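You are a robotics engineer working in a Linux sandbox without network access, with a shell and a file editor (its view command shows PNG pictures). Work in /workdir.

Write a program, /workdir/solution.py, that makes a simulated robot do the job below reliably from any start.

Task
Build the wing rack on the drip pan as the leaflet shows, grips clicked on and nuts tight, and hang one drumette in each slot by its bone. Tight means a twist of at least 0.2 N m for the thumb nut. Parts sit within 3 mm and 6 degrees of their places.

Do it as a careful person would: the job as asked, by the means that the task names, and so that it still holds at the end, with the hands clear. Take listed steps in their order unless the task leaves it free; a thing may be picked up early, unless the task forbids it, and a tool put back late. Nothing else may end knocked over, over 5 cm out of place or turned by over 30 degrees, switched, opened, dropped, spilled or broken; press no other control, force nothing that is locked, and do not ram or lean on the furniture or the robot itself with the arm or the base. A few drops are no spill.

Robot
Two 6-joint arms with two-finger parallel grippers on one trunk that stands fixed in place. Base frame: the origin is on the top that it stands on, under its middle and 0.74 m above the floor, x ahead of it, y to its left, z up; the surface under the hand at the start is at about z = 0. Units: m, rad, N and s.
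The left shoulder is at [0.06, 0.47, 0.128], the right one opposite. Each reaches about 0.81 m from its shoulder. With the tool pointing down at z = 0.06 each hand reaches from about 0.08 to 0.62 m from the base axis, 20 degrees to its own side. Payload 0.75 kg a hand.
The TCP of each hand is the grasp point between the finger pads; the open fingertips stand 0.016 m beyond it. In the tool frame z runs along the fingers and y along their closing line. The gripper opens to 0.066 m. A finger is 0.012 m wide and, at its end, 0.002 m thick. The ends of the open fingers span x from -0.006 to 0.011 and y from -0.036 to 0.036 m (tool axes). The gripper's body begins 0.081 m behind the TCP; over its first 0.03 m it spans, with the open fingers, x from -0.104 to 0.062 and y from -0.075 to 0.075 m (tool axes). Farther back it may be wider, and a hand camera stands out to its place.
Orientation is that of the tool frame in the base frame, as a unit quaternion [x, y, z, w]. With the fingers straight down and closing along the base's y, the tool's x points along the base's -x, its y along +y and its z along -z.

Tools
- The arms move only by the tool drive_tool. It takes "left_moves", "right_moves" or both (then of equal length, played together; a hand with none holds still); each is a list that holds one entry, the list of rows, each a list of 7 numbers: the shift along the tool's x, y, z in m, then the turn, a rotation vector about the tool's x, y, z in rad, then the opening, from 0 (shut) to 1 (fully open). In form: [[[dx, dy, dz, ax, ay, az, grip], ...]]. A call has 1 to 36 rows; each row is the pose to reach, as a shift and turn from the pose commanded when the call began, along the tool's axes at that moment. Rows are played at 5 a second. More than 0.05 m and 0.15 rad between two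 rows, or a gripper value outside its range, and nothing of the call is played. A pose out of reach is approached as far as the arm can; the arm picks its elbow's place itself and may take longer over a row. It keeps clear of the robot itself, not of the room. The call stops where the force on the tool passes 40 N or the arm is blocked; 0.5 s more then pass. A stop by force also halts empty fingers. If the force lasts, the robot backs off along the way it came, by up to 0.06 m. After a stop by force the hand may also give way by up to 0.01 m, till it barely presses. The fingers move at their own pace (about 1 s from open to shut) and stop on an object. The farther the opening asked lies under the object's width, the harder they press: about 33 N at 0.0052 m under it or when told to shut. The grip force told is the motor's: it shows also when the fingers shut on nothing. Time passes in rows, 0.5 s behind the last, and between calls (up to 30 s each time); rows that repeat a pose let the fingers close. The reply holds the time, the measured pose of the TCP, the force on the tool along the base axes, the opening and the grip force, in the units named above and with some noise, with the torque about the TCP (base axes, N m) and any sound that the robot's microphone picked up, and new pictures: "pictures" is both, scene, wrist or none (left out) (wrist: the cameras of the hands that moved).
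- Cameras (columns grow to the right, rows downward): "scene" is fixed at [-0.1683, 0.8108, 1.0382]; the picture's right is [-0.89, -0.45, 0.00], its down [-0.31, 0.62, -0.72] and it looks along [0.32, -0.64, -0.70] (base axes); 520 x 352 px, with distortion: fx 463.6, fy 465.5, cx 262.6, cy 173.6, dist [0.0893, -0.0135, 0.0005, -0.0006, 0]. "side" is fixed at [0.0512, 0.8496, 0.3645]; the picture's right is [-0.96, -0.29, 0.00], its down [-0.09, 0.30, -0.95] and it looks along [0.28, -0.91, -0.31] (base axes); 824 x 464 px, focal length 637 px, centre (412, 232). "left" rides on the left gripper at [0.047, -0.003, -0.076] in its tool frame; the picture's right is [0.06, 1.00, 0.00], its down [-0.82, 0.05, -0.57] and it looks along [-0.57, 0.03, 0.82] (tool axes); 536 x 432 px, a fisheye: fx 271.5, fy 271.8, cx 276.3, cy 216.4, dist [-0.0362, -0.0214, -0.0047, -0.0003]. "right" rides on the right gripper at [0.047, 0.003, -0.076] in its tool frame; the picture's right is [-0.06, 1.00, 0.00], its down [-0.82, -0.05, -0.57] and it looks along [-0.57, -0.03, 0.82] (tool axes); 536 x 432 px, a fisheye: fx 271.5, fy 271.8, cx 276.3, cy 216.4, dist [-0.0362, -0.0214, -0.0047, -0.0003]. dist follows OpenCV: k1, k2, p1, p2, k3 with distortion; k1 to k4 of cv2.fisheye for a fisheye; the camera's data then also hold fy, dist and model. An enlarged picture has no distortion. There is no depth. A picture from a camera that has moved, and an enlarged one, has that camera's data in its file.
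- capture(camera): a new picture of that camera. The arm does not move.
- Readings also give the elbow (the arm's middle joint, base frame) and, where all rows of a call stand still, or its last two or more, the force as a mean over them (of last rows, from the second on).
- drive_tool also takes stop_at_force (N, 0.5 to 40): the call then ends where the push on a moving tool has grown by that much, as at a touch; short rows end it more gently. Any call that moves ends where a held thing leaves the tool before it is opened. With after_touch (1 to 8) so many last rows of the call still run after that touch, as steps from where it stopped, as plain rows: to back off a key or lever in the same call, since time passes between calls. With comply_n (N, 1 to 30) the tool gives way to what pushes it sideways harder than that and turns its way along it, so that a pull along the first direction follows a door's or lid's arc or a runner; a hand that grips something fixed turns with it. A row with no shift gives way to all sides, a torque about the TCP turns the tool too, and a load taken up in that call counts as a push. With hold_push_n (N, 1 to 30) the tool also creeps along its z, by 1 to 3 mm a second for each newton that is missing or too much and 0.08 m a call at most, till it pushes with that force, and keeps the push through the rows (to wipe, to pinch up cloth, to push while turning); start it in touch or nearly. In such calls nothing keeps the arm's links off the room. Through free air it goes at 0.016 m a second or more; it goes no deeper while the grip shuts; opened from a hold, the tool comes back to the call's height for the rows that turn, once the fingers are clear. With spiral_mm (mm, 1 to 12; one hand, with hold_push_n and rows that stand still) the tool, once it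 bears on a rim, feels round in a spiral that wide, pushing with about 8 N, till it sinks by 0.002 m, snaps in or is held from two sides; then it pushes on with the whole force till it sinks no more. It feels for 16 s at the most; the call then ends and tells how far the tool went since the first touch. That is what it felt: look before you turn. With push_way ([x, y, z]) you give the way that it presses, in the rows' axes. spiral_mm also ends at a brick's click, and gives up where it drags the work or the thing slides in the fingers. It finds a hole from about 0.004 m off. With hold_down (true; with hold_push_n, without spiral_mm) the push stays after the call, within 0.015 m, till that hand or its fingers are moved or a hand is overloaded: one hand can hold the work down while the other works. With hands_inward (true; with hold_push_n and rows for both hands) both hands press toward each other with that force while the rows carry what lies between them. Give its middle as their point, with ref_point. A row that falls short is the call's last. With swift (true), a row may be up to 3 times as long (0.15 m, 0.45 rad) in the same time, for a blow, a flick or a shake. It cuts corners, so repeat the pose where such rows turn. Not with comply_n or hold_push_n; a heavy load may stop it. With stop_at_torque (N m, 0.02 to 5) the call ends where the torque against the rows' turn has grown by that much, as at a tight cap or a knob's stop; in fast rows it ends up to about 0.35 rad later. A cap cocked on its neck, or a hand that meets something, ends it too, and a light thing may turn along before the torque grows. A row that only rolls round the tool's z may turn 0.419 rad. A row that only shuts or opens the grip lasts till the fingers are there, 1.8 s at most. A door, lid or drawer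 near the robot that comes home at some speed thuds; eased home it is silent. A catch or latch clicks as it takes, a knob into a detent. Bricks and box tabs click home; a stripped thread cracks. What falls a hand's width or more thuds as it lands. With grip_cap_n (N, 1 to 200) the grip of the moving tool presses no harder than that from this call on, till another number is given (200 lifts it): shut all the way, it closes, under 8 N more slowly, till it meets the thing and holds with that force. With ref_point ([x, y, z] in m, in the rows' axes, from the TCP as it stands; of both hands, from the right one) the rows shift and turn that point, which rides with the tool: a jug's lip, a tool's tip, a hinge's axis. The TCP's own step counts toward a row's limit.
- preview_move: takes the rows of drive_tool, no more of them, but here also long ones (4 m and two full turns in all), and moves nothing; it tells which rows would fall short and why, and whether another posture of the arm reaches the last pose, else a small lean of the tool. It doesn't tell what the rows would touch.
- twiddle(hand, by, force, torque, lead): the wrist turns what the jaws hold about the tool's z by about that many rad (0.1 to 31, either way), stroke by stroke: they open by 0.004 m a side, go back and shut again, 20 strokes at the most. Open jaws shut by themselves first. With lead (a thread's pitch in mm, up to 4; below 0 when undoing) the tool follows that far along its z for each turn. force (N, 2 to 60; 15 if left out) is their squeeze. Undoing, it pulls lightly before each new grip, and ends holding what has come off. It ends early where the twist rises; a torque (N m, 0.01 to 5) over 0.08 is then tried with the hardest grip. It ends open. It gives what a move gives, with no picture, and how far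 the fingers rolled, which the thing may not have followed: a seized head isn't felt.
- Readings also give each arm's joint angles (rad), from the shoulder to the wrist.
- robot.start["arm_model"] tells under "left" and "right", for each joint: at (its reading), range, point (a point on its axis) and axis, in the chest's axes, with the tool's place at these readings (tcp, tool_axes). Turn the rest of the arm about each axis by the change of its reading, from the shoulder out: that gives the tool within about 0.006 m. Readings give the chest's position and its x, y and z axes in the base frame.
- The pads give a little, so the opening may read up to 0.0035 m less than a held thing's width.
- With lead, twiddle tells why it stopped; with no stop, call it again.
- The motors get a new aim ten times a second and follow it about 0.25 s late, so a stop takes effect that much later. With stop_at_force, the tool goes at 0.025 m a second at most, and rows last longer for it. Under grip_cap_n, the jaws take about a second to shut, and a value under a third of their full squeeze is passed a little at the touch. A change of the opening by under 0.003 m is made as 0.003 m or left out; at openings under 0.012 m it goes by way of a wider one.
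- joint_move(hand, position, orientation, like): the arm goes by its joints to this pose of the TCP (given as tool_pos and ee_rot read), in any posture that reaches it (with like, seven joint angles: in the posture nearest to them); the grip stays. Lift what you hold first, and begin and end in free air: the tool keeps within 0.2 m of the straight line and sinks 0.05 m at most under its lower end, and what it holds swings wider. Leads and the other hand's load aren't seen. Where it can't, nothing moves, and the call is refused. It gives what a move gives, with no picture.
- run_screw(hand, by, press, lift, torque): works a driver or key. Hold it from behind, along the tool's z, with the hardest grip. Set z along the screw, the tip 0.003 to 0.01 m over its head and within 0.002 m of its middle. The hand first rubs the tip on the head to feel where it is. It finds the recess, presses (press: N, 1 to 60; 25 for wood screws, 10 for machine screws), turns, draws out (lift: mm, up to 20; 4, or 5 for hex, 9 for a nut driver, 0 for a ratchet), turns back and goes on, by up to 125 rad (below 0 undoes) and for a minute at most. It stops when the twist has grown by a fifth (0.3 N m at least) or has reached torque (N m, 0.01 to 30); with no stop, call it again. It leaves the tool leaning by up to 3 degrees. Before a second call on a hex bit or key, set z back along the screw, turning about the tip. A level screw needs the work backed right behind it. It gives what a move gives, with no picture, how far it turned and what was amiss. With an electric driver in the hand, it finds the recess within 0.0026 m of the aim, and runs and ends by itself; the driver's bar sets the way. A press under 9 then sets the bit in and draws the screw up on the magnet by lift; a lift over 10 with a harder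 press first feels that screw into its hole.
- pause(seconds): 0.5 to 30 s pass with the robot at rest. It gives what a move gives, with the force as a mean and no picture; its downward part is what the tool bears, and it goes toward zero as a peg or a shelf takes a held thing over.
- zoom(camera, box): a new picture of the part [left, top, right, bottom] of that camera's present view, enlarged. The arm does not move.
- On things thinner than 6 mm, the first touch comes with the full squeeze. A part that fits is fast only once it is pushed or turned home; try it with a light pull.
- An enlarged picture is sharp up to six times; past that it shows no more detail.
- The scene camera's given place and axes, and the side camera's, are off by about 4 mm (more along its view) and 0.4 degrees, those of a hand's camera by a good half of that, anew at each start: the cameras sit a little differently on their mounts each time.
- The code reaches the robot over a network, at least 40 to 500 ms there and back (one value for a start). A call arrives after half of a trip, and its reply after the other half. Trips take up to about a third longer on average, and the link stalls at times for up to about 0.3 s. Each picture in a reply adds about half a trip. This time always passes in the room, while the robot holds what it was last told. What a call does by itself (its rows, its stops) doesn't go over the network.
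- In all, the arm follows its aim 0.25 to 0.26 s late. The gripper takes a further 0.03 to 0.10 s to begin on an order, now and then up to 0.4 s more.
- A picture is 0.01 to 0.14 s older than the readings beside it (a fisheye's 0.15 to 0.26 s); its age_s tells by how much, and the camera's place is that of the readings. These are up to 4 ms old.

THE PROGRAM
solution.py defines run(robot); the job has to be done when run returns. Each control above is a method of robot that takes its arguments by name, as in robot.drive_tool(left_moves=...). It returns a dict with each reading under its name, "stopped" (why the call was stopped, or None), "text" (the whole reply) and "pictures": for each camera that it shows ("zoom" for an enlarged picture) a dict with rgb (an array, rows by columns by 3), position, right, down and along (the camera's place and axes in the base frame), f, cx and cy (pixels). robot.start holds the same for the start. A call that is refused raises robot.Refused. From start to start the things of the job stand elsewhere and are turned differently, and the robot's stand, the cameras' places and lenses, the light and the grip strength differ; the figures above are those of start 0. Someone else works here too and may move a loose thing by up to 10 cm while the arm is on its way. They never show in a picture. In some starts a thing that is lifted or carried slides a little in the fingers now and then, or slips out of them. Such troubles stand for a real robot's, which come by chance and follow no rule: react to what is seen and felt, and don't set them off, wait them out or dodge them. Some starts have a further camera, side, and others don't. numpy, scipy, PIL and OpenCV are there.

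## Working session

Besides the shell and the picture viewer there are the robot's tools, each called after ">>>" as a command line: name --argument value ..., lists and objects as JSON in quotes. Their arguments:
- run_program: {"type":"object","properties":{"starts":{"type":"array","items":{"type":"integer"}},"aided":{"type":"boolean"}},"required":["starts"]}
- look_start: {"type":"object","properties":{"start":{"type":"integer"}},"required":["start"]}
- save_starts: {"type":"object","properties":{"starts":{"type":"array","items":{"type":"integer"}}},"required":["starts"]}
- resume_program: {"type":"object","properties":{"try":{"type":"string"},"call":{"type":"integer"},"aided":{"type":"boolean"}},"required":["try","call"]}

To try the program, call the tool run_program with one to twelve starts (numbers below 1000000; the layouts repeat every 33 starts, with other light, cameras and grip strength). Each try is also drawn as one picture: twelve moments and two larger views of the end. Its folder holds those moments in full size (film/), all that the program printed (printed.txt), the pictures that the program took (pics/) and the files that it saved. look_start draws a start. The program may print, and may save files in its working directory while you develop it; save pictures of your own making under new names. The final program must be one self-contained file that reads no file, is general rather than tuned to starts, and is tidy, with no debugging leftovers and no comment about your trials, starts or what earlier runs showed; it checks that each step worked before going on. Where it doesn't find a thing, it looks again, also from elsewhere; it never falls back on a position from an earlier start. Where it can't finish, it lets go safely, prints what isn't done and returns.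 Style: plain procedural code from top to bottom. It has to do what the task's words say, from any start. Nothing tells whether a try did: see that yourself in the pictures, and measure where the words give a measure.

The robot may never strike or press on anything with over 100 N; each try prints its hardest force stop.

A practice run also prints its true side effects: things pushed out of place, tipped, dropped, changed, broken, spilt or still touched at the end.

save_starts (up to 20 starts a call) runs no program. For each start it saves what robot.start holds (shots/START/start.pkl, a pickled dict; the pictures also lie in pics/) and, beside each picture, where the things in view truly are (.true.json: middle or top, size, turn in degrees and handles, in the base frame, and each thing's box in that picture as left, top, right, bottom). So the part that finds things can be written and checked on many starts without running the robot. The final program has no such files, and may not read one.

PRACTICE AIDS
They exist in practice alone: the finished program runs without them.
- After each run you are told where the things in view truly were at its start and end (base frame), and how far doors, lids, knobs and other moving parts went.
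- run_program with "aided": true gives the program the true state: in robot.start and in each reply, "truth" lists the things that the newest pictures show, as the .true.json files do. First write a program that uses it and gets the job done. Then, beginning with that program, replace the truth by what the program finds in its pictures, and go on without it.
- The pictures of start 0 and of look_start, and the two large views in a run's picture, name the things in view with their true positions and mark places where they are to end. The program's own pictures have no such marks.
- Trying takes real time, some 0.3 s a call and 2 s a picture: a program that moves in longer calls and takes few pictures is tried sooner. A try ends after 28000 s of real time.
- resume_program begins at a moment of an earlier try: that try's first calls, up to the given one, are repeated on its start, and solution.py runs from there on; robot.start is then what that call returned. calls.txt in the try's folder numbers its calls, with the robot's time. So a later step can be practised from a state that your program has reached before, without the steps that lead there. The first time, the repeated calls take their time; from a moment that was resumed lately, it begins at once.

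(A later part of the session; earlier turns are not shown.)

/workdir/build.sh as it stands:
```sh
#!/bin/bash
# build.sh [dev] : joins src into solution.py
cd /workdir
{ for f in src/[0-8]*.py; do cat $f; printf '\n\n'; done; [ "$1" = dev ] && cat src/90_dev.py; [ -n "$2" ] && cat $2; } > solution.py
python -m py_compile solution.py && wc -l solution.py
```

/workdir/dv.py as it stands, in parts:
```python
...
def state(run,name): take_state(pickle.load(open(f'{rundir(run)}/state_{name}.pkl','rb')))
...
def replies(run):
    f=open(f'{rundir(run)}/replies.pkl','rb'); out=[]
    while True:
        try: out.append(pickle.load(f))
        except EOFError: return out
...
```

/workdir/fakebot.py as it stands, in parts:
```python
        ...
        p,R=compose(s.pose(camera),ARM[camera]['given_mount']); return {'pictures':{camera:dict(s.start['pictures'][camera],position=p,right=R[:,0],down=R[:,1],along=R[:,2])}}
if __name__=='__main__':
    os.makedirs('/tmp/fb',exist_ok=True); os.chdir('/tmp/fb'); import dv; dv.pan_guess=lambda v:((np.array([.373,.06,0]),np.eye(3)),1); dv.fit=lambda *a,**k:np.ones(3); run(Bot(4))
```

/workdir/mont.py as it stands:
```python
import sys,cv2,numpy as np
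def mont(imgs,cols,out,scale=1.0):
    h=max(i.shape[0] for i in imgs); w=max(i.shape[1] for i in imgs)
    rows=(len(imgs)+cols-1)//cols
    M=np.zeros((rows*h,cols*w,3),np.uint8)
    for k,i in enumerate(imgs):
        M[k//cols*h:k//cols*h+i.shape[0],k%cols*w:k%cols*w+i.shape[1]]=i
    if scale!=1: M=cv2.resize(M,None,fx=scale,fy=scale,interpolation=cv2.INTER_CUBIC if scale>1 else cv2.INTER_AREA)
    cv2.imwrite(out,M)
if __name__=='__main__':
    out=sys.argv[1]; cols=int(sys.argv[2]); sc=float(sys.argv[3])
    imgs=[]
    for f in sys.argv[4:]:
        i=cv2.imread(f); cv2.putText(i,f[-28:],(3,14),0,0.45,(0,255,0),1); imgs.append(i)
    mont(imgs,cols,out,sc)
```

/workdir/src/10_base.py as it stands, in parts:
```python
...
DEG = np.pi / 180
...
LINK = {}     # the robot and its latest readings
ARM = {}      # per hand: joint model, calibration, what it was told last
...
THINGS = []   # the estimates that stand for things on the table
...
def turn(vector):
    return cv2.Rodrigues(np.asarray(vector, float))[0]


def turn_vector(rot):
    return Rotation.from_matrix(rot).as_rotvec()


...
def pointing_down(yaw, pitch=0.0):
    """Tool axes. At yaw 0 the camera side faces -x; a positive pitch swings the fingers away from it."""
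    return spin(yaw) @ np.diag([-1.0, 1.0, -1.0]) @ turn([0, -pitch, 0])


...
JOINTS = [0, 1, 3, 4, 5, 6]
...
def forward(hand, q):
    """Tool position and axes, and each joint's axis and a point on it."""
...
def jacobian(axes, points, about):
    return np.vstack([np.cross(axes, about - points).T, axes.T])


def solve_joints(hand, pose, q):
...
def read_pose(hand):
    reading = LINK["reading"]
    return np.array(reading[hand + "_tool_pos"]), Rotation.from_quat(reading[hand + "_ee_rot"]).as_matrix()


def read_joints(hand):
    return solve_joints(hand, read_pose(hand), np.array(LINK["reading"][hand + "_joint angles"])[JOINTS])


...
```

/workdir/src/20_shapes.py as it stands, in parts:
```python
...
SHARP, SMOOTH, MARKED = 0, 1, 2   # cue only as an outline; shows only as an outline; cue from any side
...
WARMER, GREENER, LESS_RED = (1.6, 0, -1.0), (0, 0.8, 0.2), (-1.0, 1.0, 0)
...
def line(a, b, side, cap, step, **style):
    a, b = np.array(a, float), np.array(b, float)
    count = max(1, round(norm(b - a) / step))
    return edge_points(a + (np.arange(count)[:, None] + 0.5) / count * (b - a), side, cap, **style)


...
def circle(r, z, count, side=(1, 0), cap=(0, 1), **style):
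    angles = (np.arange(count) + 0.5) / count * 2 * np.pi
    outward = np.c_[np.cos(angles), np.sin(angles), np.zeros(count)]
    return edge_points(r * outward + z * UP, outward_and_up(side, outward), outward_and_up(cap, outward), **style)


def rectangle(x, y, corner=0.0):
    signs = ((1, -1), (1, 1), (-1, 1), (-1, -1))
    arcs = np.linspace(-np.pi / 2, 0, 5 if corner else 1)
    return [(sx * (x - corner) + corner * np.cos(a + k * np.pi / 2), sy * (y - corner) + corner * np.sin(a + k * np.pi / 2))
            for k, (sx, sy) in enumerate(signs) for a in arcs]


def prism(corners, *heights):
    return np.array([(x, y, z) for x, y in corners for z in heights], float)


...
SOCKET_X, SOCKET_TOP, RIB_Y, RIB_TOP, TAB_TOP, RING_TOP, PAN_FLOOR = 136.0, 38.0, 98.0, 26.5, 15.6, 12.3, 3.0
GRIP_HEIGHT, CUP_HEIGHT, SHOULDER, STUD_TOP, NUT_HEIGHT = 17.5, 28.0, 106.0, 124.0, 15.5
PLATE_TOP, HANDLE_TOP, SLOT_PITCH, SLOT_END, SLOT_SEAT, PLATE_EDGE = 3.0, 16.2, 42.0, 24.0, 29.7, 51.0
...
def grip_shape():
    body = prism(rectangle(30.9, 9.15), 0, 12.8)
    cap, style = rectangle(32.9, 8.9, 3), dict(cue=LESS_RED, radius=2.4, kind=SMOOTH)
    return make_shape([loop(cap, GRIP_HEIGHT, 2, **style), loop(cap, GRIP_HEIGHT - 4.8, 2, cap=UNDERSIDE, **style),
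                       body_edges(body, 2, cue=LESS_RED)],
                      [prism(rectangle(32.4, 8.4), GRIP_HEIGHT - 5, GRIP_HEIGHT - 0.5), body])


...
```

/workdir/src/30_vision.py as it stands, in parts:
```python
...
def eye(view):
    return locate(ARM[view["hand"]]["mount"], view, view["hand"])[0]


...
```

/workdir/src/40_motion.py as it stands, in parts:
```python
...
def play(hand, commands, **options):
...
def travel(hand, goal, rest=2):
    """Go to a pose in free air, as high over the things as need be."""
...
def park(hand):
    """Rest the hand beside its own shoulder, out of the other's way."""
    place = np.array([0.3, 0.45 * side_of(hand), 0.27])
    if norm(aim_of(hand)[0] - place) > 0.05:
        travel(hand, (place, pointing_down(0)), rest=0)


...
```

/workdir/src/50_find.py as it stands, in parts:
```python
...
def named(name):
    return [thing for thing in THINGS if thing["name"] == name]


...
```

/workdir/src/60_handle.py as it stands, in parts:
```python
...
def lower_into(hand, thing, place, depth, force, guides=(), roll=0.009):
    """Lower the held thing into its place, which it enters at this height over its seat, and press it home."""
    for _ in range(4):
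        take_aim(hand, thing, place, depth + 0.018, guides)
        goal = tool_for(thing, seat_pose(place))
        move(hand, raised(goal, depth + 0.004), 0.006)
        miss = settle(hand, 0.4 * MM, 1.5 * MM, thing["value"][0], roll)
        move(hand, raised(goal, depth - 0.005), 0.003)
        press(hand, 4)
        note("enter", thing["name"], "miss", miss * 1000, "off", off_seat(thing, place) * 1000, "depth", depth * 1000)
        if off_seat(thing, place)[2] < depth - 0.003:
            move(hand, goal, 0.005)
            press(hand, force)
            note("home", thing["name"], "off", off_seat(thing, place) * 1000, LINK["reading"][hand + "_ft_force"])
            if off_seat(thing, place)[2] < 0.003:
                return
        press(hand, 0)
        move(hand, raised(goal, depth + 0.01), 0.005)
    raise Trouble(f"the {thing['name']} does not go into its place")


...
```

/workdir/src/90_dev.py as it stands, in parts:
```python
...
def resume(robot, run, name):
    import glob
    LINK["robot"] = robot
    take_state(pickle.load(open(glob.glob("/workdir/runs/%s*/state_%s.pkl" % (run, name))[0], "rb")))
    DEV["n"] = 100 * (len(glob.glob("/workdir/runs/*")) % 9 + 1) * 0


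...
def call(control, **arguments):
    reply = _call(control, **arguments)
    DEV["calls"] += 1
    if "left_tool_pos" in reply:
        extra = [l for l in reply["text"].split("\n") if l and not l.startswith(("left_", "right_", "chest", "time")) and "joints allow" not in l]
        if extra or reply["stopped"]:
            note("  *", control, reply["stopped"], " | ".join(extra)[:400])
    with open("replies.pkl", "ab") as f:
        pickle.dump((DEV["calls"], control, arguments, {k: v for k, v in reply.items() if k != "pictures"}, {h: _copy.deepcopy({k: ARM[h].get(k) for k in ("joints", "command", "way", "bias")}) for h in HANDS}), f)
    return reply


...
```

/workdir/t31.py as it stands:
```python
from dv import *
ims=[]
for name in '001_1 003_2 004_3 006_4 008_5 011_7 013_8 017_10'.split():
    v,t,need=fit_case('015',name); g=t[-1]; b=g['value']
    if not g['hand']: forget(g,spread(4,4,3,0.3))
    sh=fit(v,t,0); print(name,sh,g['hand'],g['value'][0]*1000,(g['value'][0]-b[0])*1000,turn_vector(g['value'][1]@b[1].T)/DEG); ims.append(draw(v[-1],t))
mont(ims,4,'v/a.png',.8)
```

View /workdir/v/a.png

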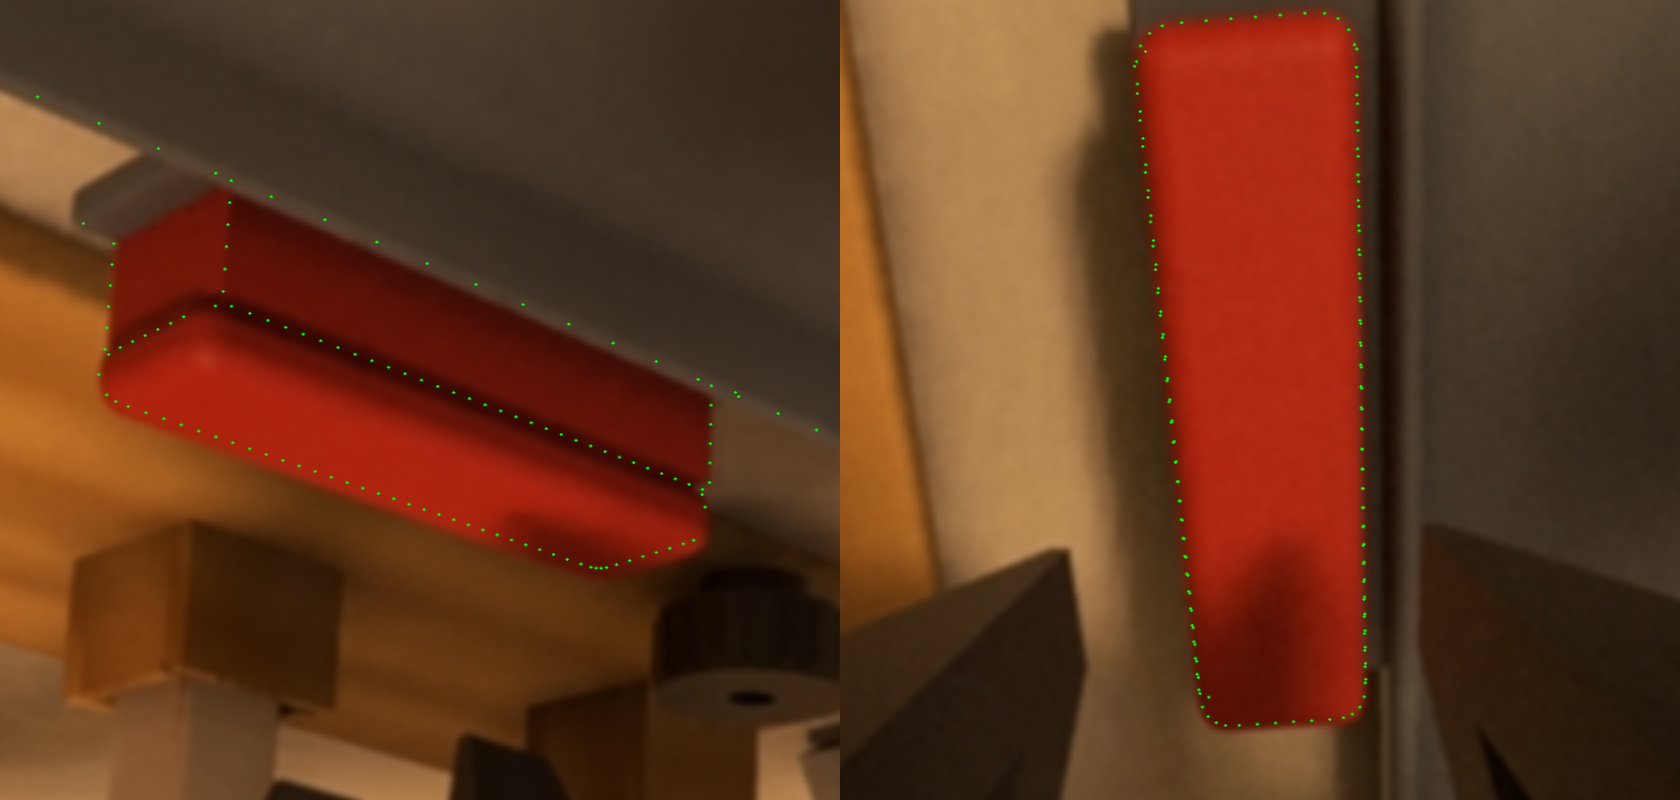

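```bash
cd /workdir && python - <<'EOF'
s=open('src/20_shapes.py').read()
s=s.replace("NUT_HEIGHT = 17.5,","NUT_HEIGHT = 19.0,")
s=s.replace('''    body = prism(rectangle(30.9, 9.15), 0, 12.8)''','''    body = prism(rectangle(30.9, 9.15), 0, 13.5)''')
s=s.replace("cap, style = rectangle(32.9, 8.9, 3), dict(cue=LESS_RED, radius=2.4, kind=SMOOTH)","cap, style = rectangle(33, 9.05, 3.2), dict(cue=LESS_RED, radius=3, kind=SMOOTH)")
s=s.replace("GRIP_HEIGHT - 4.8, 2","12.2, 2").replace("prism(rectangle(32.4, 8.4), GRIP_HEIGHT - 5, GRIP_HEIGHT - 0.5)","prism(rectangle(32, 8.1), 13, GRIP_HEIGHT - 1)")
open('src/20_shapes.py','w').write(s)
EOF
python t31.py; cat > st.py <<'EOF'
from dv import *
def show(run,hand,a,b):
    state(run,'end'); off=ARM[hand]['offsets']['value']
    for n,c,ar,r,A in replies(run):
        if a<=n<=b and 'left_tool_pos' in r:
            LINK['reading']=r; q=read_joints(hand); W=A[hand]
            pos,rot,axes,points=forward(hand,q+off); miss=jacobian(axes,points,pos)[:3]@(W['joints']-q)
            print(n,c[:5],len(ar.get(hand+'_moves',[[]])[0]),'err',((W['joints']-q)*1000).round(1),'bias',(W['bias']*1000).round(1),'way',W['way'].round(1),'miss',(miss*1000).round(1),'F',r[hand+'_ft_force'])
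if __name__=='__main__': show(sys.argv[1],sys.argv[2],int(sys.argv[3]),int(sys.argv[4]))
EOF
python st.py 015 left 137 164
```

```text
001_1 [0.5] None [ 331.43 -262.71    7.38] [-2.09  1.47  1.99] [-0.01 -0.33 -0.74]
003_2 [0.68 0.58] right [-19.08   1.22  24.62] [-2.29  1.22  2.91] [-0.23 -3.9  -0.37]
004_3 [0.7] None [292.3    0.91   3.36] [-1.59  0.25 -0.25] [ 0.12 -0.44 -0.27]
006_4 [0.7  0.59] left [ 1.17  0.65 27.81] [-1.3   0.65  6.33] [-0.99 -2.07  0.26]
008_5 [0.66 0.61] None [367.78  57.11  14.51] [ 0.26  0.11 -0.98] [ 0.09 -0.43  0.14]
011_7 [0.64] None [367.47  57.18  15.74] [-1.86  2.68  3.47] [ 0.2   0.02 -1.19]
013_8 [0.39 0.58] left [ 3.63  0.53 23.06] [0.54 0.53 1.01] [-0.64 -0.63 -0.05]
017_10 [0.66 0.69] None [375.26  62.85  14.67] [ 0.55 -0.12 -0.76] [ 0.05 -0.45 -0.41]
137 drive 5 err [ 1.3  5.1  2.3  2.1 -1.  -0.4] bias [0. 0. 0. 0. 0. 0.] way [ 1.  1.  1.  1. -1. -1.] miss [-1.3  0.2 -3.3] F [-0.7, -0.5, 1.5]
138 drive 2 err [ 1.3 -9.2  3.7 -5.9 -8.   1.7] bias [0.  6.4 0.  5.5 1.6 0. ] way [ 1.  1.  1.  1.  1. -1.] miss [ 1.  -1.   3.7] F [-1.0, 2.5, 0.6]
139 drive 2 err [ 1.5 -7.4  2.4 -6.  -4.1  3.8] bias [ 0.  -0.7  0.   3.3 -2.1  0. ] way [ 1. -1.  1. -1. -1. -1.] miss [ 0.7 -0.5  3.1] F [0.6, -1.5, -1.0]
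140 drive 2 err [ 0.8 -1.1  2.  -6.1 -5.5  3.2] bias [ 0.  -6.8  0.   1.2 -3.4  0. ] way [ 1. -1.  1. -1. -1. -1.] miss [ 1.  -0.2 -0. ] F [0.7, -0.3, -1.8]
141 drive 4 err [ 0.5 12.2 -1.9  3.   7.7  3.6] bias [ 0.  -6.8  0.   1.2 -3.4  0. ] way [ 1.  1.  1. -1. -1. -1.] miss [-1.7  1.5 -5.9] F [-0.3, -0.2, 1.2]
142 drive 2 err [ 1.5  0.1 -3.  -5.9 -1.7  5.3] bias [0.  4.5 0.  5.6 2.1 0. ] way [ 1.  1.  1.  1.  1. -1.] miss [ 0.8 -0.9  0.8] F [-0.5, 1.1, 0.6]
143 drive 2 err [ 1.8 -2.7 -2.6 -6.8 -1.9  5.9] bias [ 0.   4.5  0.   3.8 -3.8  0. ] way [ 1.  1.  1. -1. -1. -1.] miss [ 0.9 -1.1  2.2] F [-0.6, 2.2, 0.6]
144 drive 2 err [-0.1 -0.9 -3.3 -2.3 10.5  4.4] bias [ 0.   0.3  0.   2.  -8.8  0. ] way [ 1. -1.  1. -1. -1. -1.] miss [-0.   1.2  1.4] F [2.5, -4.2, -0.7]
145 drive 2 err [-0.2  0.7 -4.5  5.3  4.9  2. ] bias [ 0.  -2.4  0.  -0.7 -2.2  0. ] way [ 1. -1.  1. -1.  1. -1.] miss [-0.7 -0.6  0.9] F [1.4, -3.4, -1.0]
146 drive 2 err [ 0.1  2.  -5.5 -2.3  5.3  4.7] bias [ 0.  -2.4  0.   4.1 -3.6  0. ] way [ 1. -1.  1.  1. -1. -1.] miss [ 0.5 -0.1  0.5] F [1.8, -2.4, -1.8]
147 drive 1 err [-0.2  2.3 -4.7 -2.3  4.1  4.4] bias [ 0.  -2.4  0.   4.1 -3.6  0. ] way [ 1. -1.  1.  1. -1. -1.] miss [ 0.6 -0.   0.1] F [1.6, -3.1, 0.2]
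148 drive 4 err [-0.7 -3.8  4.1 -1.5 -0.3  2.3] bias [ 0.  -2.4  0.   4.1 -3.6  0. ] way [ 1. -1. -1.  1.  1. -1.] miss [0.3 1.  0.8] F [0.7, -0.2, -2.1]
149 drive 30 err [ 1.7  3.6  6.4 -0.9 -3.4  1.1] bias [ 0.  -2.4  0.   0.   0.   0. ] way [-1.   1.   1.   0.5 -1.  -1. ] miss [-1.3  0.5 -3.8] F [0.0, -1.2, 1.3]
152 drive 6 err [ 4.  -4.2  6.7 -4.2 -0.9  2.8] bias [ 0.  -2.4  0.   0.   0.   0. ] way [ 1. -1.  1. -1. -1.  1.] miss [-1.9  0.4  0.2] F [3.5, -3.8, -1.3]
153 drive 2 err [-2.1 -2.9 -3.6  5.7  2.5 -0.4] bias [ 4.  -2.4  6.7 -4.2 -2.7  0. ] way [ 1. -1.  1. -1. -1.  1.] miss [ 0.4 -0.6  2.5] F [2.4, -2.4, -1.0]
154 drive 2 err [-4.2 -2.3 -4.2  5.4 -0.4 -4.3] bias [ 4.  -7.3  6.7 -3.6 -4.2  0. ] way [ 1. -1.  1.  1. -1.  1.] miss [ 1.7 -0.5  2.4] F [1.9, -1.5, -1.5]
155 drive 2 err [-1.  10.3 -7.7 -3.6 11.7 -4.5] bias [ -0.2 -11.9   6.7   1.8  -9.2   0. ] way [-1. -1.  1.  1. -1.  1.] miss [ 0.4  1.4 -3.1] F [2.6, -4.4, -0.3]
156 drive 2 err [-0.4  2.2  6.7  1.8 -8.1 -3.2] bias [-0.2 -1.5 -1.  -4.2  2.4  0. ] way [-1.  1. -1. -1.  1.  1.] miss [-0.3  0.2 -3.1] F [-2.4, 3.1, 0.0]
157 drive 2 err [-0.5  0.  -1.9  0.6  4.3 -3.3] bias [-0.2  0.7  5.7 -3.4 -5.6  0. ] way [-1.  1.  1.  1. -1.  1.] miss [-0.1  0.3  0.5] F [-0.2, -2.1, 0.7]
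158 drive 2 err [ 0.6  0.8 -4.7  4.4  1.5 -1.2] bias [-0.2  0.7  5.7 -4.  -3.9  0. ] way [-1.  1.  1. -1.  1.  1.] miss [-0.4 -1.5  0.9] F [-0.5, 2.1, 0.4]
159 drive 2 err [ 0.1 -1.8 -6.1  1.2  3.  -7. ] bias [-0.2  0.7  5.7  1.8 -8.5  0. ] way [-1.  1.  1.  1. -1.  1.] miss [ 0.5 -1.2  2.7] F [-0.5, 1.6, -0.3]
160 drive 2 err [-0.8  0.2  0.9 -6.9  0.7 -5.3] bias [-0.2 -1.1 -0.4  3.  -5.4  0. ] way [-1. -1. -1.  1.  1.  1.] miss [ 1.1  1.4 -0.4] F [-0.5, 0.4, -2.2]
161 drive 4 err [ 0.8  4.3 -0.8 -3.9 -2.  -4.9] bias [-0.2 -1.1 -0.4  3.  -5.4  0. ] way [-1.  1.  1.  1. -1.  1.] miss [ 0.4 -0.  -2. ] F [-1.4, 2.1, -0.4]
162 drive 3 err [  1.4   1.9 -10.   -5.1  11.3  -4.2] bias [-0.2 -1.1 -0.4  3.  -5.4  0. ] way [-1.  1.  1.  1. -1.  1.] miss [ 0.5 -0.3  1.9] F [0.9, -1.1, 0.7]
163 drive 2 err [ 1.3  7.1 -4.  -4.2  5.6 -4.7] bias [-0.2 -1.1 -0.4  3.  -5.4  0. ] way [-1.  1.  1.  1. -1.  1.] miss [-0.2  0.5 -2.6] F [-0.4, -0.1, 10.9]
164 drive 7 err [ 1.2  6.5 -6.2 -5.9  7.3 -4.2] bias [-0.2 -1.1 -0.4  3.  -5.4  0. ] way [-1.  1.  1.  1. -1.  1.] miss [ 0.3  0.4 -1.6] F [0.6, 0.0, 26.3]
```

```bash
cd /workdir && sed -i 's/NUT_HEIGHT = 19.0,/NUT_HEIGHT = 18.7,/' src/20_shapes.py && python st.py 012 left 81 100; python st.py 012 right 81 94; python st.py 015 right 225 233
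```

```text
81 drive 20 err [ -1.1  -2.3   4.7  10.6  -0.9 -16.7] bias [0. 0. 0. 0. 0. 0.] way [ 1.  1.  1. -1. -1.  1.] miss [-0.8  1.3 -1. ] F [-0.2, -0.1, 1.5]
82 drive 0 err [ -1.5  -2.2   3.   12.7   0.3 -19.2] bias [0. 0. 0. 0. 0. 0.] way [ 1.  1.  1. -1. -1.  1.] miss [-0.6  1.1 -0.6] F [0.2, -0.4, 1.8]
83 drive 0 err [ -0.9  -2.4   3.    7.    0.4 -12.3] bias [0. 0. 0. 0. 0. 0.] way [ 1.  1.  1. -1. -1.  1.] miss [-0.4  1.  -0.2] F [0.3, 0.0, 1.9]
84 drive 0 err [ -1.2  -2.8   2.4   8.2   1.1 -13.9] bias [0. 0. 0. 0. 0. 0.] way [ 1.  1.  1. -1. -1.  1.] miss [-0.3  1.   0.1] F [0.7, -0.5, 0.8]
85 drive 0 err [ -1.3  -2.8   1.6   9.3   1.7 -15.1] bias [0. 0. 0. 0. 0. 0.] way [ 1.  1.  1. -1. -1.  1.] miss [-0.2  0.9  0.3] F [0.4, -0.9, 1.7]
86 drive 0 err [ -1.4  -2.4   0.3  10.4   2.4 -16.4] bias [0. 0. 0. 0. 0. 0.] way [ 1.  1.  1. -1. -1.  1.] miss [-0.1  0.7  0.5] F [0.7, 0.0, 1.1]
87 drive 0 err [ -0.9  -3.1   1.8   4.4   0.7 -11.6] bias [0. 0. 0. 0. 0. 0.] way [ 1.  1.  1. -1. -1.  1.] miss [-0.   0.7  0.7] F [0.8, -0.1, 2.0]
88 drive 0 err [ -1.7  -3.6   2.1   6.9  -1.4 -13.8] bias [0. 0. 0. 0. 0. 0.] way [ 1.  1.  1. -1. -1.  1.] miss [0.1 0.6 0.9] F [1.2, -0.3, 1.0]
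89 drive 0 err [ -1.9  -3.5   1.3   7.9  -0.8 -15. ] bias [0. 0. 0. 0. 0. 0.] way [ 1.  1.  1. -1. -1.  1.] miss [0.2 0.5 1.1] F [0.2, -0.3, 0.5]
90 drive 0 err [ -1.7  -3.5   0.3   7.8   1.  -12.5] bias [0. 0. 0. 0. 0. 0.] way [ 1.  1.  1. -1. -1.  1.] miss [0.2 0.5 1.3] F [-0.3, 0.6, 1.1]
92 drive 0 err [-1.4 -4.   1.1  2.5 -0.4 -8.6] bias [0. 0. 0. 0. 0. 0.] way [ 1.  1.  1. -1. -1.  1.] miss [0.4 0.4 1.6] F [0.5, -0.8, -0.1]
94 drive 0 err [ -1.6  -4.3   0.5   3.8   0.3 -10.1] bias [0. 0. 0. 0. 0. 0.] way [ 1.  1.  1. -1. -1.  1.] miss [0.5 0.4 1.9] F [0.3, 0.0, 0.9]
96 drive 0 err [ -1.8  -4.3  -0.3   4.8   0.9 -11.3] bias [0. 0. 0. 0. 0. 0.] way [ 1.  1.  1. -1. -1.  1.] miss [0.6 0.3 2.1] F [0.0, -1.0, 1.1]
98 drive 0 err [ -2.   -4.7  -0.9   6.1   1.5 -12.8] bias [0. 0. 0. 0. 0. 0.] way [ 1.  1.  1. -1. -1.  1.] miss [0.7 0.3 2.4] F [0.3, -0.1, 1.1]
100 drive 0 err [ -1.9  -4.9  -1.7   7.2   2.4 -14. ] bias [0. 0. 0. 0. 0. 0.] way [ 1.  1.  1. -1. -1.  1.] miss [0.6 0.2 2.7] F [0.3, -0.4, 0.7]
81 drive 0 err [ 0.2  5.2 -5.8  3.3  4.1 -2.4] bias [ 0.  -4.2  0.   0.   0.   0. ] way [-1.   1.   1.   0.9 -1.   0.7] miss [-0.1  1.  -0.8] F [0.8, -0.1, 0.5]
82 drive 4 err [ 0.1  4.1  2.7 -0.7 -2.7 -1.3] bias [ 0.  -4.2  0.   0.   0.   0. ] way [-1.  1.  1.  0. -1.  1.] miss [-0.4 -0.5 -2.6] F [0.2, 0.8, 0.3]
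83 drive 2 err [-0.   1.4 -0.6 -0.6  3.2 -1.4] bias [ 0.   1.5  0.  -0.3  1.1  0. ] way [-1.  1.  1.  0.  1.  1.] miss [-0.3 -0.5 -0.5] F [0.3, 0.4, 0.4]
84 drive 2 err [-0.  -3.4  0.3  0.5 -8.5 -3.9] bias [ 0.   1.5  0.  -1.   3.9  0. ] way [-1.  1.  1. -1.  1.  1.] miss [1.2 1.4 1.5] F [-1.6, -1.0, 0.2]
85 drive 2 err [-0.6 -3.6 -0.9  2.5  2.7 -5.5] bias [ 0.   1.5  0.  -0.5 -5.3  0. ] way [-1.  1.  1. -1. -1.  1.] miss [-0.1  0.1  1.8] F [-0.1, -1.0, 0.4]
86 drive 2 err [-0.5 -2.3 -2.4 -0.6  5.9 -6. ] bias [ 0.  -2.5  0.   0.3 -3.8  0. ] way [-1. -1.  1.  1.  1.  1.] miss [ 0.1 -0.4  1.7] F [1.8, 1.6, -1.8]
87 drive 2 err [-0.7 -1.8 -0.3  2.3 -5.3 -5.4] bias [ 0.  -6.2  0.  -1.6 -1.2  0. ] way [-1. -1.  1. -1.  1.  1.] miss [0.8 1.  0.9] F [1.9, 1.8, -1.2]
88 drive 2 err [-0.2  1.3 -1.3  2.9  9.7 -5.2] bias [ 0.  -6.2  0.  -1.  -7.6  0. ] way [-1. -1.  1.  1. -1.  1.] miss [-1.4 -0.9 -0.3] F [2.1, 2.1, -1.5]
89 drive 2 err [-0.3  4.  -0.8 -3.6  0.9 -6.4] bias [ 0.  -6.2  0.   1.4  0.5  0. ] way [-1. -1.  1.  1.  1.  1.] miss [ 0.4 -0.7 -1.6] F [2.3, 2.9, -1.6]
90 drive 2 err [-0.2  4.2 -1.8  2.7  1.6 -5.1] bias [ 0.  -2.6  0.  -2.9  0.3  0. ] way [-1.  1.  1. -1.  1.  1.] miss [-0.3  0.2 -1.4] F [1.3, 0.7, 0.8]
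92 drive 4 err [ 1.1  7.3  5.1  2.6 -5.6 -3.7] bias [ 0.  -2.6  0.  -2.9  0.3  0. ] way [-1.  1.  1. -1. -1.  1.] miss [-1.5 -0.2 -4.7] F [-0.7, 0.7, 6.9]
94 drive 4 err [ 0.  -3.5  1.7  2.3 -2.8 -4.7] bias [ 0.  -2.6  0.  -2.9  0.3  0. ] way [-1.  1.  1. -1. -1.  1.] miss [-0.1  0.5  1.1] F [-1.0, 0.9, 1.6]
226 drive 5 err [ 2.8 -3.   5.4  2.8 -4.7  4.1] bias [ 0. -2.  0.  0.  0.  0.] way [ 1.   1.   1.  -1.  -1.   0.2] miss [-1.5 -0.7 -0.4] F [1.0, 0.7, 1.4]
227 drive 2 err [ 1.2 -4.7 -2.  -7.  -1.9  2.7] bias [ 0.  -2.   0.   8.5  4.4  0. ] way [1.  1.  1.  1.  1.  0.2] miss [0.9 1.4 2. ] F [0.8, 1.4, 1.2]
228 drive 2 err [-0.1 -5.1 -0.8 -6.1  4.5  0.9] bias [ 0.  -2.   0.   3.9 -3.3  0. ] way [ 1.   1.   1.  -1.  -1.   0.2] miss [ 1.  -0.3  1.8] F [-0.5, 0.3, 0.1]
229 drive 4 err [ 1.5 -0.6  0.8 -9.4  5.2  2.3] bias [ 0.  -2.   0.   3.9 -3.3  0. ] way [ 1.   1.   1.  -1.  -1.   0.3] miss [ 0.8 -1.4 -0. ] F [0.0, 0.5, 1.2]
230 drive 2 err [ 1.8 -1.8 -1.5  4.8 -0.2  4.6] bias [ 0.  -2.   0.  -2.3  3.3  0. ] way [ 1.   1.   1.  -1.   1.   0.3] miss [-1.2  0.9  0.9] F [-0.1, 0.7, 0.6]
231 drive 2 err [ 1.4 -1.5 -2.  -6.9  4.9  0.6] bias [ 0.  -2.   0.   6.2 -0.7  0. ] way [ 1.   1.   1.   1.  -1.   0.3] miss [ 0.6 -0.1  1. ] F [0.6, 0.4, 1.3]
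232 drive 1 err [ 1.3 -2.2 -1.4 -8.7  3.5  4.5] bias [ 0.  -2.   0.   6.2 -0.7  0. ] way [ 1.   1.   1.   1.  -1.   0.3] miss [0.9 0.  1. ] F [-0.3, 0.2, 2.8]
233 drive 4 err [  0.1   5.5  -1.9 -12.1  -1.2   2.2] bias [ 0.  -2.   0.   6.2 -0.7  0. ] way [ 1.  -1.  -1.   1.   1.   0.2] miss [ 1.9  0.3 -1.3] F [0.2, -0.1, -1.5]
```

```bash
cd /workdir && cat > x.py <<'EOF'
def _run(robot):
    resume(robot, "012", "end")
    for t in named("holder"): THINGS[:] = [o for o in THINGS if o is not t]
    park("left")
    hand = "right"; arm = ARM[hand]
    travel(hand, (np.array([0.3, -0.05, 0.14]), pointing_down(20 * DEG, 10 * DEG)))
    q = solve_joints(hand, arm["command"], arm["joints"]); log = []
    def step(d, rows=2):
        nonlocal q
        q = q + np.array(d) * 1e-3
        play(hand, [forward(hand, q)[:2]] * rows)
        log.append((LINK["reading"]["time"], q.copy(), read_joints(hand), np.array(LINK["reading"][hand + "_joint angles"])[JOINTS], read_pose(hand)[0], arm["command"][0]))
    E = np.eye(6)
    for _ in range(6): step(np.zeros(6))
    for j, s in ((4, 3), (3, 3), (5, 4), (0, 2), (1, 4), (2, 4)):
        for sign, n in ((1, 5), (-1, 8), (1, 4)):
            for _ in range(n): step(E[j] * s * sign)
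        step(np.zeros(6)); step(np.zeros(6))
    pickle.dump(log, open("sysid.pkl", "wb"))
EOF
./build.sh dev x.py
```

```text
1800 solution.py
```

>>> resume_program --try "012_start0" --call 112

```text
start 0: the program ran to its end; ended at 337 s after 122 calls; force stops 0; side effects: none; picture: runs/016_start0/film.png
truly, at the start (base frame, m): drip pan middle [0.373, -0.04, 0.019], turned -90.0 degrees; steam cup middle [0.094, -0.151, 0.014], turned -116.0 degrees; rack post middle [0.416, -0.235, 0.07], turned -93.0 degrees; rack post middle [0.504, -0.24, 0.07], turned -93.0 degrees; slotted rack plate middle [0.321, 0.145, 0.03], turned -90.0 degrees; glazed drumette middle [0.192, 0.358, 0.047], turned 104.0 degrees; glazed drumette middle [0.207, 0.298, 0.047], turned 171.0 degrees; glazed drumette middle [0.256, 0.374, 0.047], turned -122.0 degrees; glazed drumette middle [0.272, 0.314, 0.047], turned -55.0 degrees; glazed drumette middle [0.321, 0.391, 0.047], turned 12.0 degrees; glazed drumette middle [0.336, 0.331, 0.047], turned 79.0 degrees; glazed drumette middle [0.285, -0.425, 0.047], turned 144.0 degrees; glazed drumette middle [0.309, -0.482, 0.047], turned -149.0 degrees; glazed drumette middle [0.346, -0.4, 0.047], turned -82.0 degrees; glazed drumette middle [0.371, -0.456, 0.047], turned -15.0 degrees; glazed drumette middle [0.407, -0.373, 0.047], turned 52.0 degrees
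truly, at the end (base frame, m): drip pan middle [0.373, -0.04, 0.019], turned -90.0 degrees; steam cup middle [0.094, -0.151, 0.014], turned -116.0 degrees; rack post middle [0.416, -0.235, 0.07], turned -93.0 degrees; rack post middle [0.504, -0.24, 0.07], turned -93.0 degrees; slotted rack plate middle [0.321, 0.145, 0.03], turned -90.0 degrees; glazed drumette middle [0.192, 0.358, 0.047], turned 104.0 degrees; glazed drumette middle [0.207, 0.298, 0.047], turned 171.0 degrees; glazed drumette middle [0.256, 0.374, 0.047], turned -122.0 degrees; glazed drumette middle [0.272, 0.314, 0.047], turned -55.0 degrees; glazed drumette middle [0.321, 0.391, 0.047], turned 12.0 degrees; glazed drumette middle [0.336, 0.331, 0.047], turned 79.0 degrees; glazed drumette middle [0.285, -0.425, 0.047], turned 144.0 degrees; glazed drumette middle [0.309, -0.482, 0.047], turned -149.0 degrees; glazed drumette middle [0.346, -0.4, 0.047], turned -82.0 degrees; glazed drumette middle [0.371, -0.456, 0.047], turned -15.0 degrees; glazed drumette middle [0.407, -0.373, 0.047], turned 52.0 degrees
```

```bash
cd /workdir && python - <<'EOF'
import pickle,numpy as np,cv2
L=pickle.load(open('runs/016_start0/sysid.pkl','rb'))
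t,q,m,j,p,c=(np.array(x) for x in zip(*L))
I=np.full((6*170,1500,3),255,np.uint8)
for k in range(6):
    y0=k*170+85; cv2.line(I,(0,y0),(1500,y0),(200,200,200)); cv2.line(I,(0,k*170),(1500,k*170),(0,0,0))
    for y in (-10,10): cv2.line(I,(0,y0-y*3),(1500,y0-y*3),(230,230,230))
    for arr,col in ((q-q[0],(0,0,255)),(m-m[0],(255,0,0)),(j-j[0],(0,160,0))):
        P=np.c_[np.arange(len(t))*12+10,y0-arr[:,k]*3000].astype(np.int32); cv2.polylines(I,[P],False,col,1,cv2.LINE_AA)
        for u in P: cv2.circle(I,tuple(map(int,u)),2,col,-1)
cv2.imwrite('v/a.png',I); print(np.diff(t).mean(),(q[0]-m[0])*1000)
EOF
```

```text
1.0378151260504205 [  5.24764276  -8.30501565 -16.71221107  -3.67334001  -1.73988938
  -2.73138528]
```

View /workdir/v/a.png

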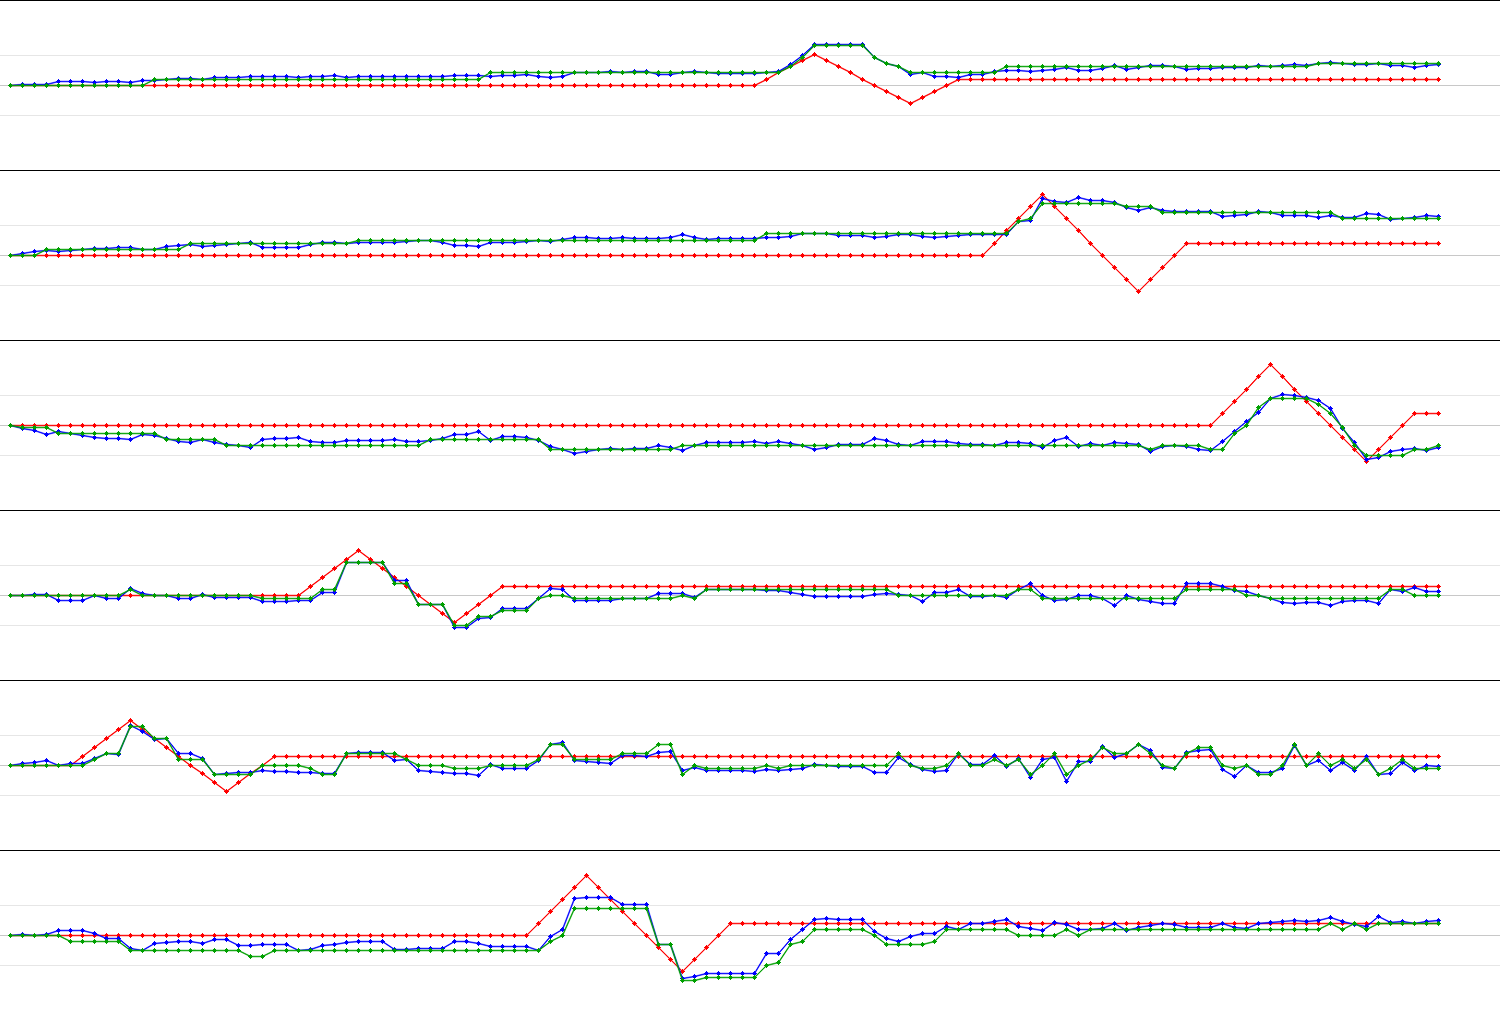

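```bash
cd /workdir && cat > t33.py <<'EOF'
from dv import *
state('016','end'); hand='right'
L=pickle.load(open('runs/016_start0/sysid.pkl','rb'))
t,q,m,j,p,c=(np.array(x) for x in zip(*L))
def playop(u,w):
    y=[u[0]]
    for x in u[1:]: y.append(np.clip(y[-1],x-w,x+w))
    return np.array(y)
def score(Q):
    return [min(np.std(playop(Q[:,k],w*1e-3)-j[:,k]) for w in (0,1,2,3,5))*1000 for k in (3,4,5)]
print('plain',np.round(score(q),2))
P=[forward(hand,x)[:2] for x in q]
def rnd(x,s): return np.round(np.array(x)/s)*s
res=[]
for ps in (1e-6,5e-4,1e-3):
  for name,f in [('none',lambda R:R)]+[(f'quat{s}',lambda R,s=s:Rotation.from_quat(rnd(Rotation.from_matrix(R).as_quat(),s)).as_matrix()) for s in (.001,.002,.005,.01)]+[(f'rv{s}',lambda R,s=s:turn(rnd(turn_vector(R),s))) for s in (.005,.01)]+[(f'eul{o}{s:.4f}',lambda R,s=s,o=o:Rotation.from_euler(o,rnd(Rotation.from_matrix(R).as_euler(o),s)).as_matrix()) for s in (.01,.5*DEG) for o in ('xyz','XYZ')]:
    Q=np.array([solve_joints(hand,(rnd(a,ps),f(R)),x) for (a,R),x in zip(P,q)]); res.append((sum(score(Q)),ps,name,np.round(score(Q),2)))
for r in sorted(res,key=lambda r:r[0])[:5]: print(r)
for k in range(80,104): print(k,((q[k]-q[0])*1000).round(),((j[k]-j[0])*1000).round(),((c[k]-p[k])*1000).round(1))
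EOF
python t33.py
```

```text
plain [1.62 2.58 3.94]
(np.float64(7.4468808215477384), 0.0005, 'quat0.002', array([1.72, 2.65, 3.08]))
(np.float64(7.47732393730214), 1e-06, 'quat0.002', array([1.69, 2.67, 3.12]))
(np.float64(7.4788641952876285), 0.001, 'quat0.001', array([1.49, 2.57, 3.42]))
(np.float64(7.632587210374478), 1e-06, 'rv0.005', array([1.63, 2.7 , 3.31]))
(np.float64(7.667597663656719), 0.001, 'quat0.002', array([1.67, 2.86, 3.14]))
80 [2. 0. 0. 3. 3. 4.] [ 4.  7. -7.  0.  0.  2.] [-0.7  2.6 10.8]
81 [2. 0. 0. 3. 3. 4.] [ 4.  7. -7.  0.  0.  2.] [-0.7  2.6 10.8]
82 [2. 4. 0. 3. 3. 4.] [ 4.  7. -7.  0.  2.  2.] [0.1 2.9 8.9]
83 [2. 8. 0. 3. 3. 4.] [ 6.  7. -7.  0.  0.  2.] [-0.1  2.6  7.1]
84 [ 2. 12.  0.  3.  3.  4.] [ 6. 11. -7.  2.  2.  0.] [0.6 2.8 7.3]
85 [ 2. 16.  0.  3.  3.  4.] [ 6. 12. -7.  2. -3.  0.] [0.3 1.6 5.3]
86 [ 2. 20.  0.  3.  3.  4.] [ 6. 17. -7. -1.  0.  0.] [0.1 2.6 6.6]
87 [ 2. 16.  0.  3.  3.  4.] [ 6. 17. -7. -1.  4.  0.] [0.3 3.2 8.7]
88 [ 2. 12.  0.  3.  3.  4.] [ 6. 17. -7. -1. -3.  2.] [ 0.   1.8 10.7]
89 [2. 8. 0. 3. 3. 4.] [ 6. 17. -7. -1.  0.  0.] [ 0.   2.4 12.8]
90 [2. 4. 0. 3. 3. 4.] [ 6. 17. -7. -1.  2.  2.] [ 0.1  2.5 14.6]
91 [2. 0. 0. 3. 3. 4.] [ 6. 17. -7. -1.  6.  2.] [ 0.4  3.1 16.5]
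92 [ 2. -4.  0.  3.  3.  4.] [ 6. 17. -7. -1.  4.  2.] [ 0.2  2.5 18.2]
93 [ 2. -8.  0.  3.  3.  4.] [ 6. 16. -7. -1.  4.  2.] [ 0.2  2.7 19.4]
94 [  2. -12.   0.   3.   3.   4.] [ 6. 16. -7. -1.  7.  2.] [ 0.5  3.  20.9]
95 [ 2. -8.  0.  3.  3.  4.] [ 6. 16. -8. -1.  4.  2.] [ 0.3  2.2 18.7]
96 [ 2. -4.  0.  3.  3.  4.] [ 6. 14. -7. -1.  0.  2.] [-0.1  1.6 16.4]
97 [2. 0. 0. 3. 3. 4.] [ 6. 14. -7. -1. -1.  2.] [-0.1  1.8 14.4]
98 [2. 4. 0. 3. 3. 4.] [ 6. 14. -7.  2.  4.  2.] [ 1.1  2.4 12.5]
99 [2. 4. 0. 3. 3. 4.] [ 6. 14. -7.  2.  6.  2.] [ 1.1  2.3 12.3]
100 [2. 4. 0. 3. 3. 4.] [ 6. 14. -8.  2.  6.  2.] [ 1.1  2.3 12.2]
101 [2. 4. 4. 3. 3. 4.] [ 6. 14. -8.  2.  0.  2.] [ 0.4  0.9 10.8]
102 [2. 4. 8. 3. 3. 4.] [ 6. 14. -3.  2. -1.  2.] [ 0.   0.5 10.7]
103 [ 2.  4. 12.  3.  3.  4.] [ 6. 14.  0.  0.  0.  2.] [ 0.1  1.  10.7]
```

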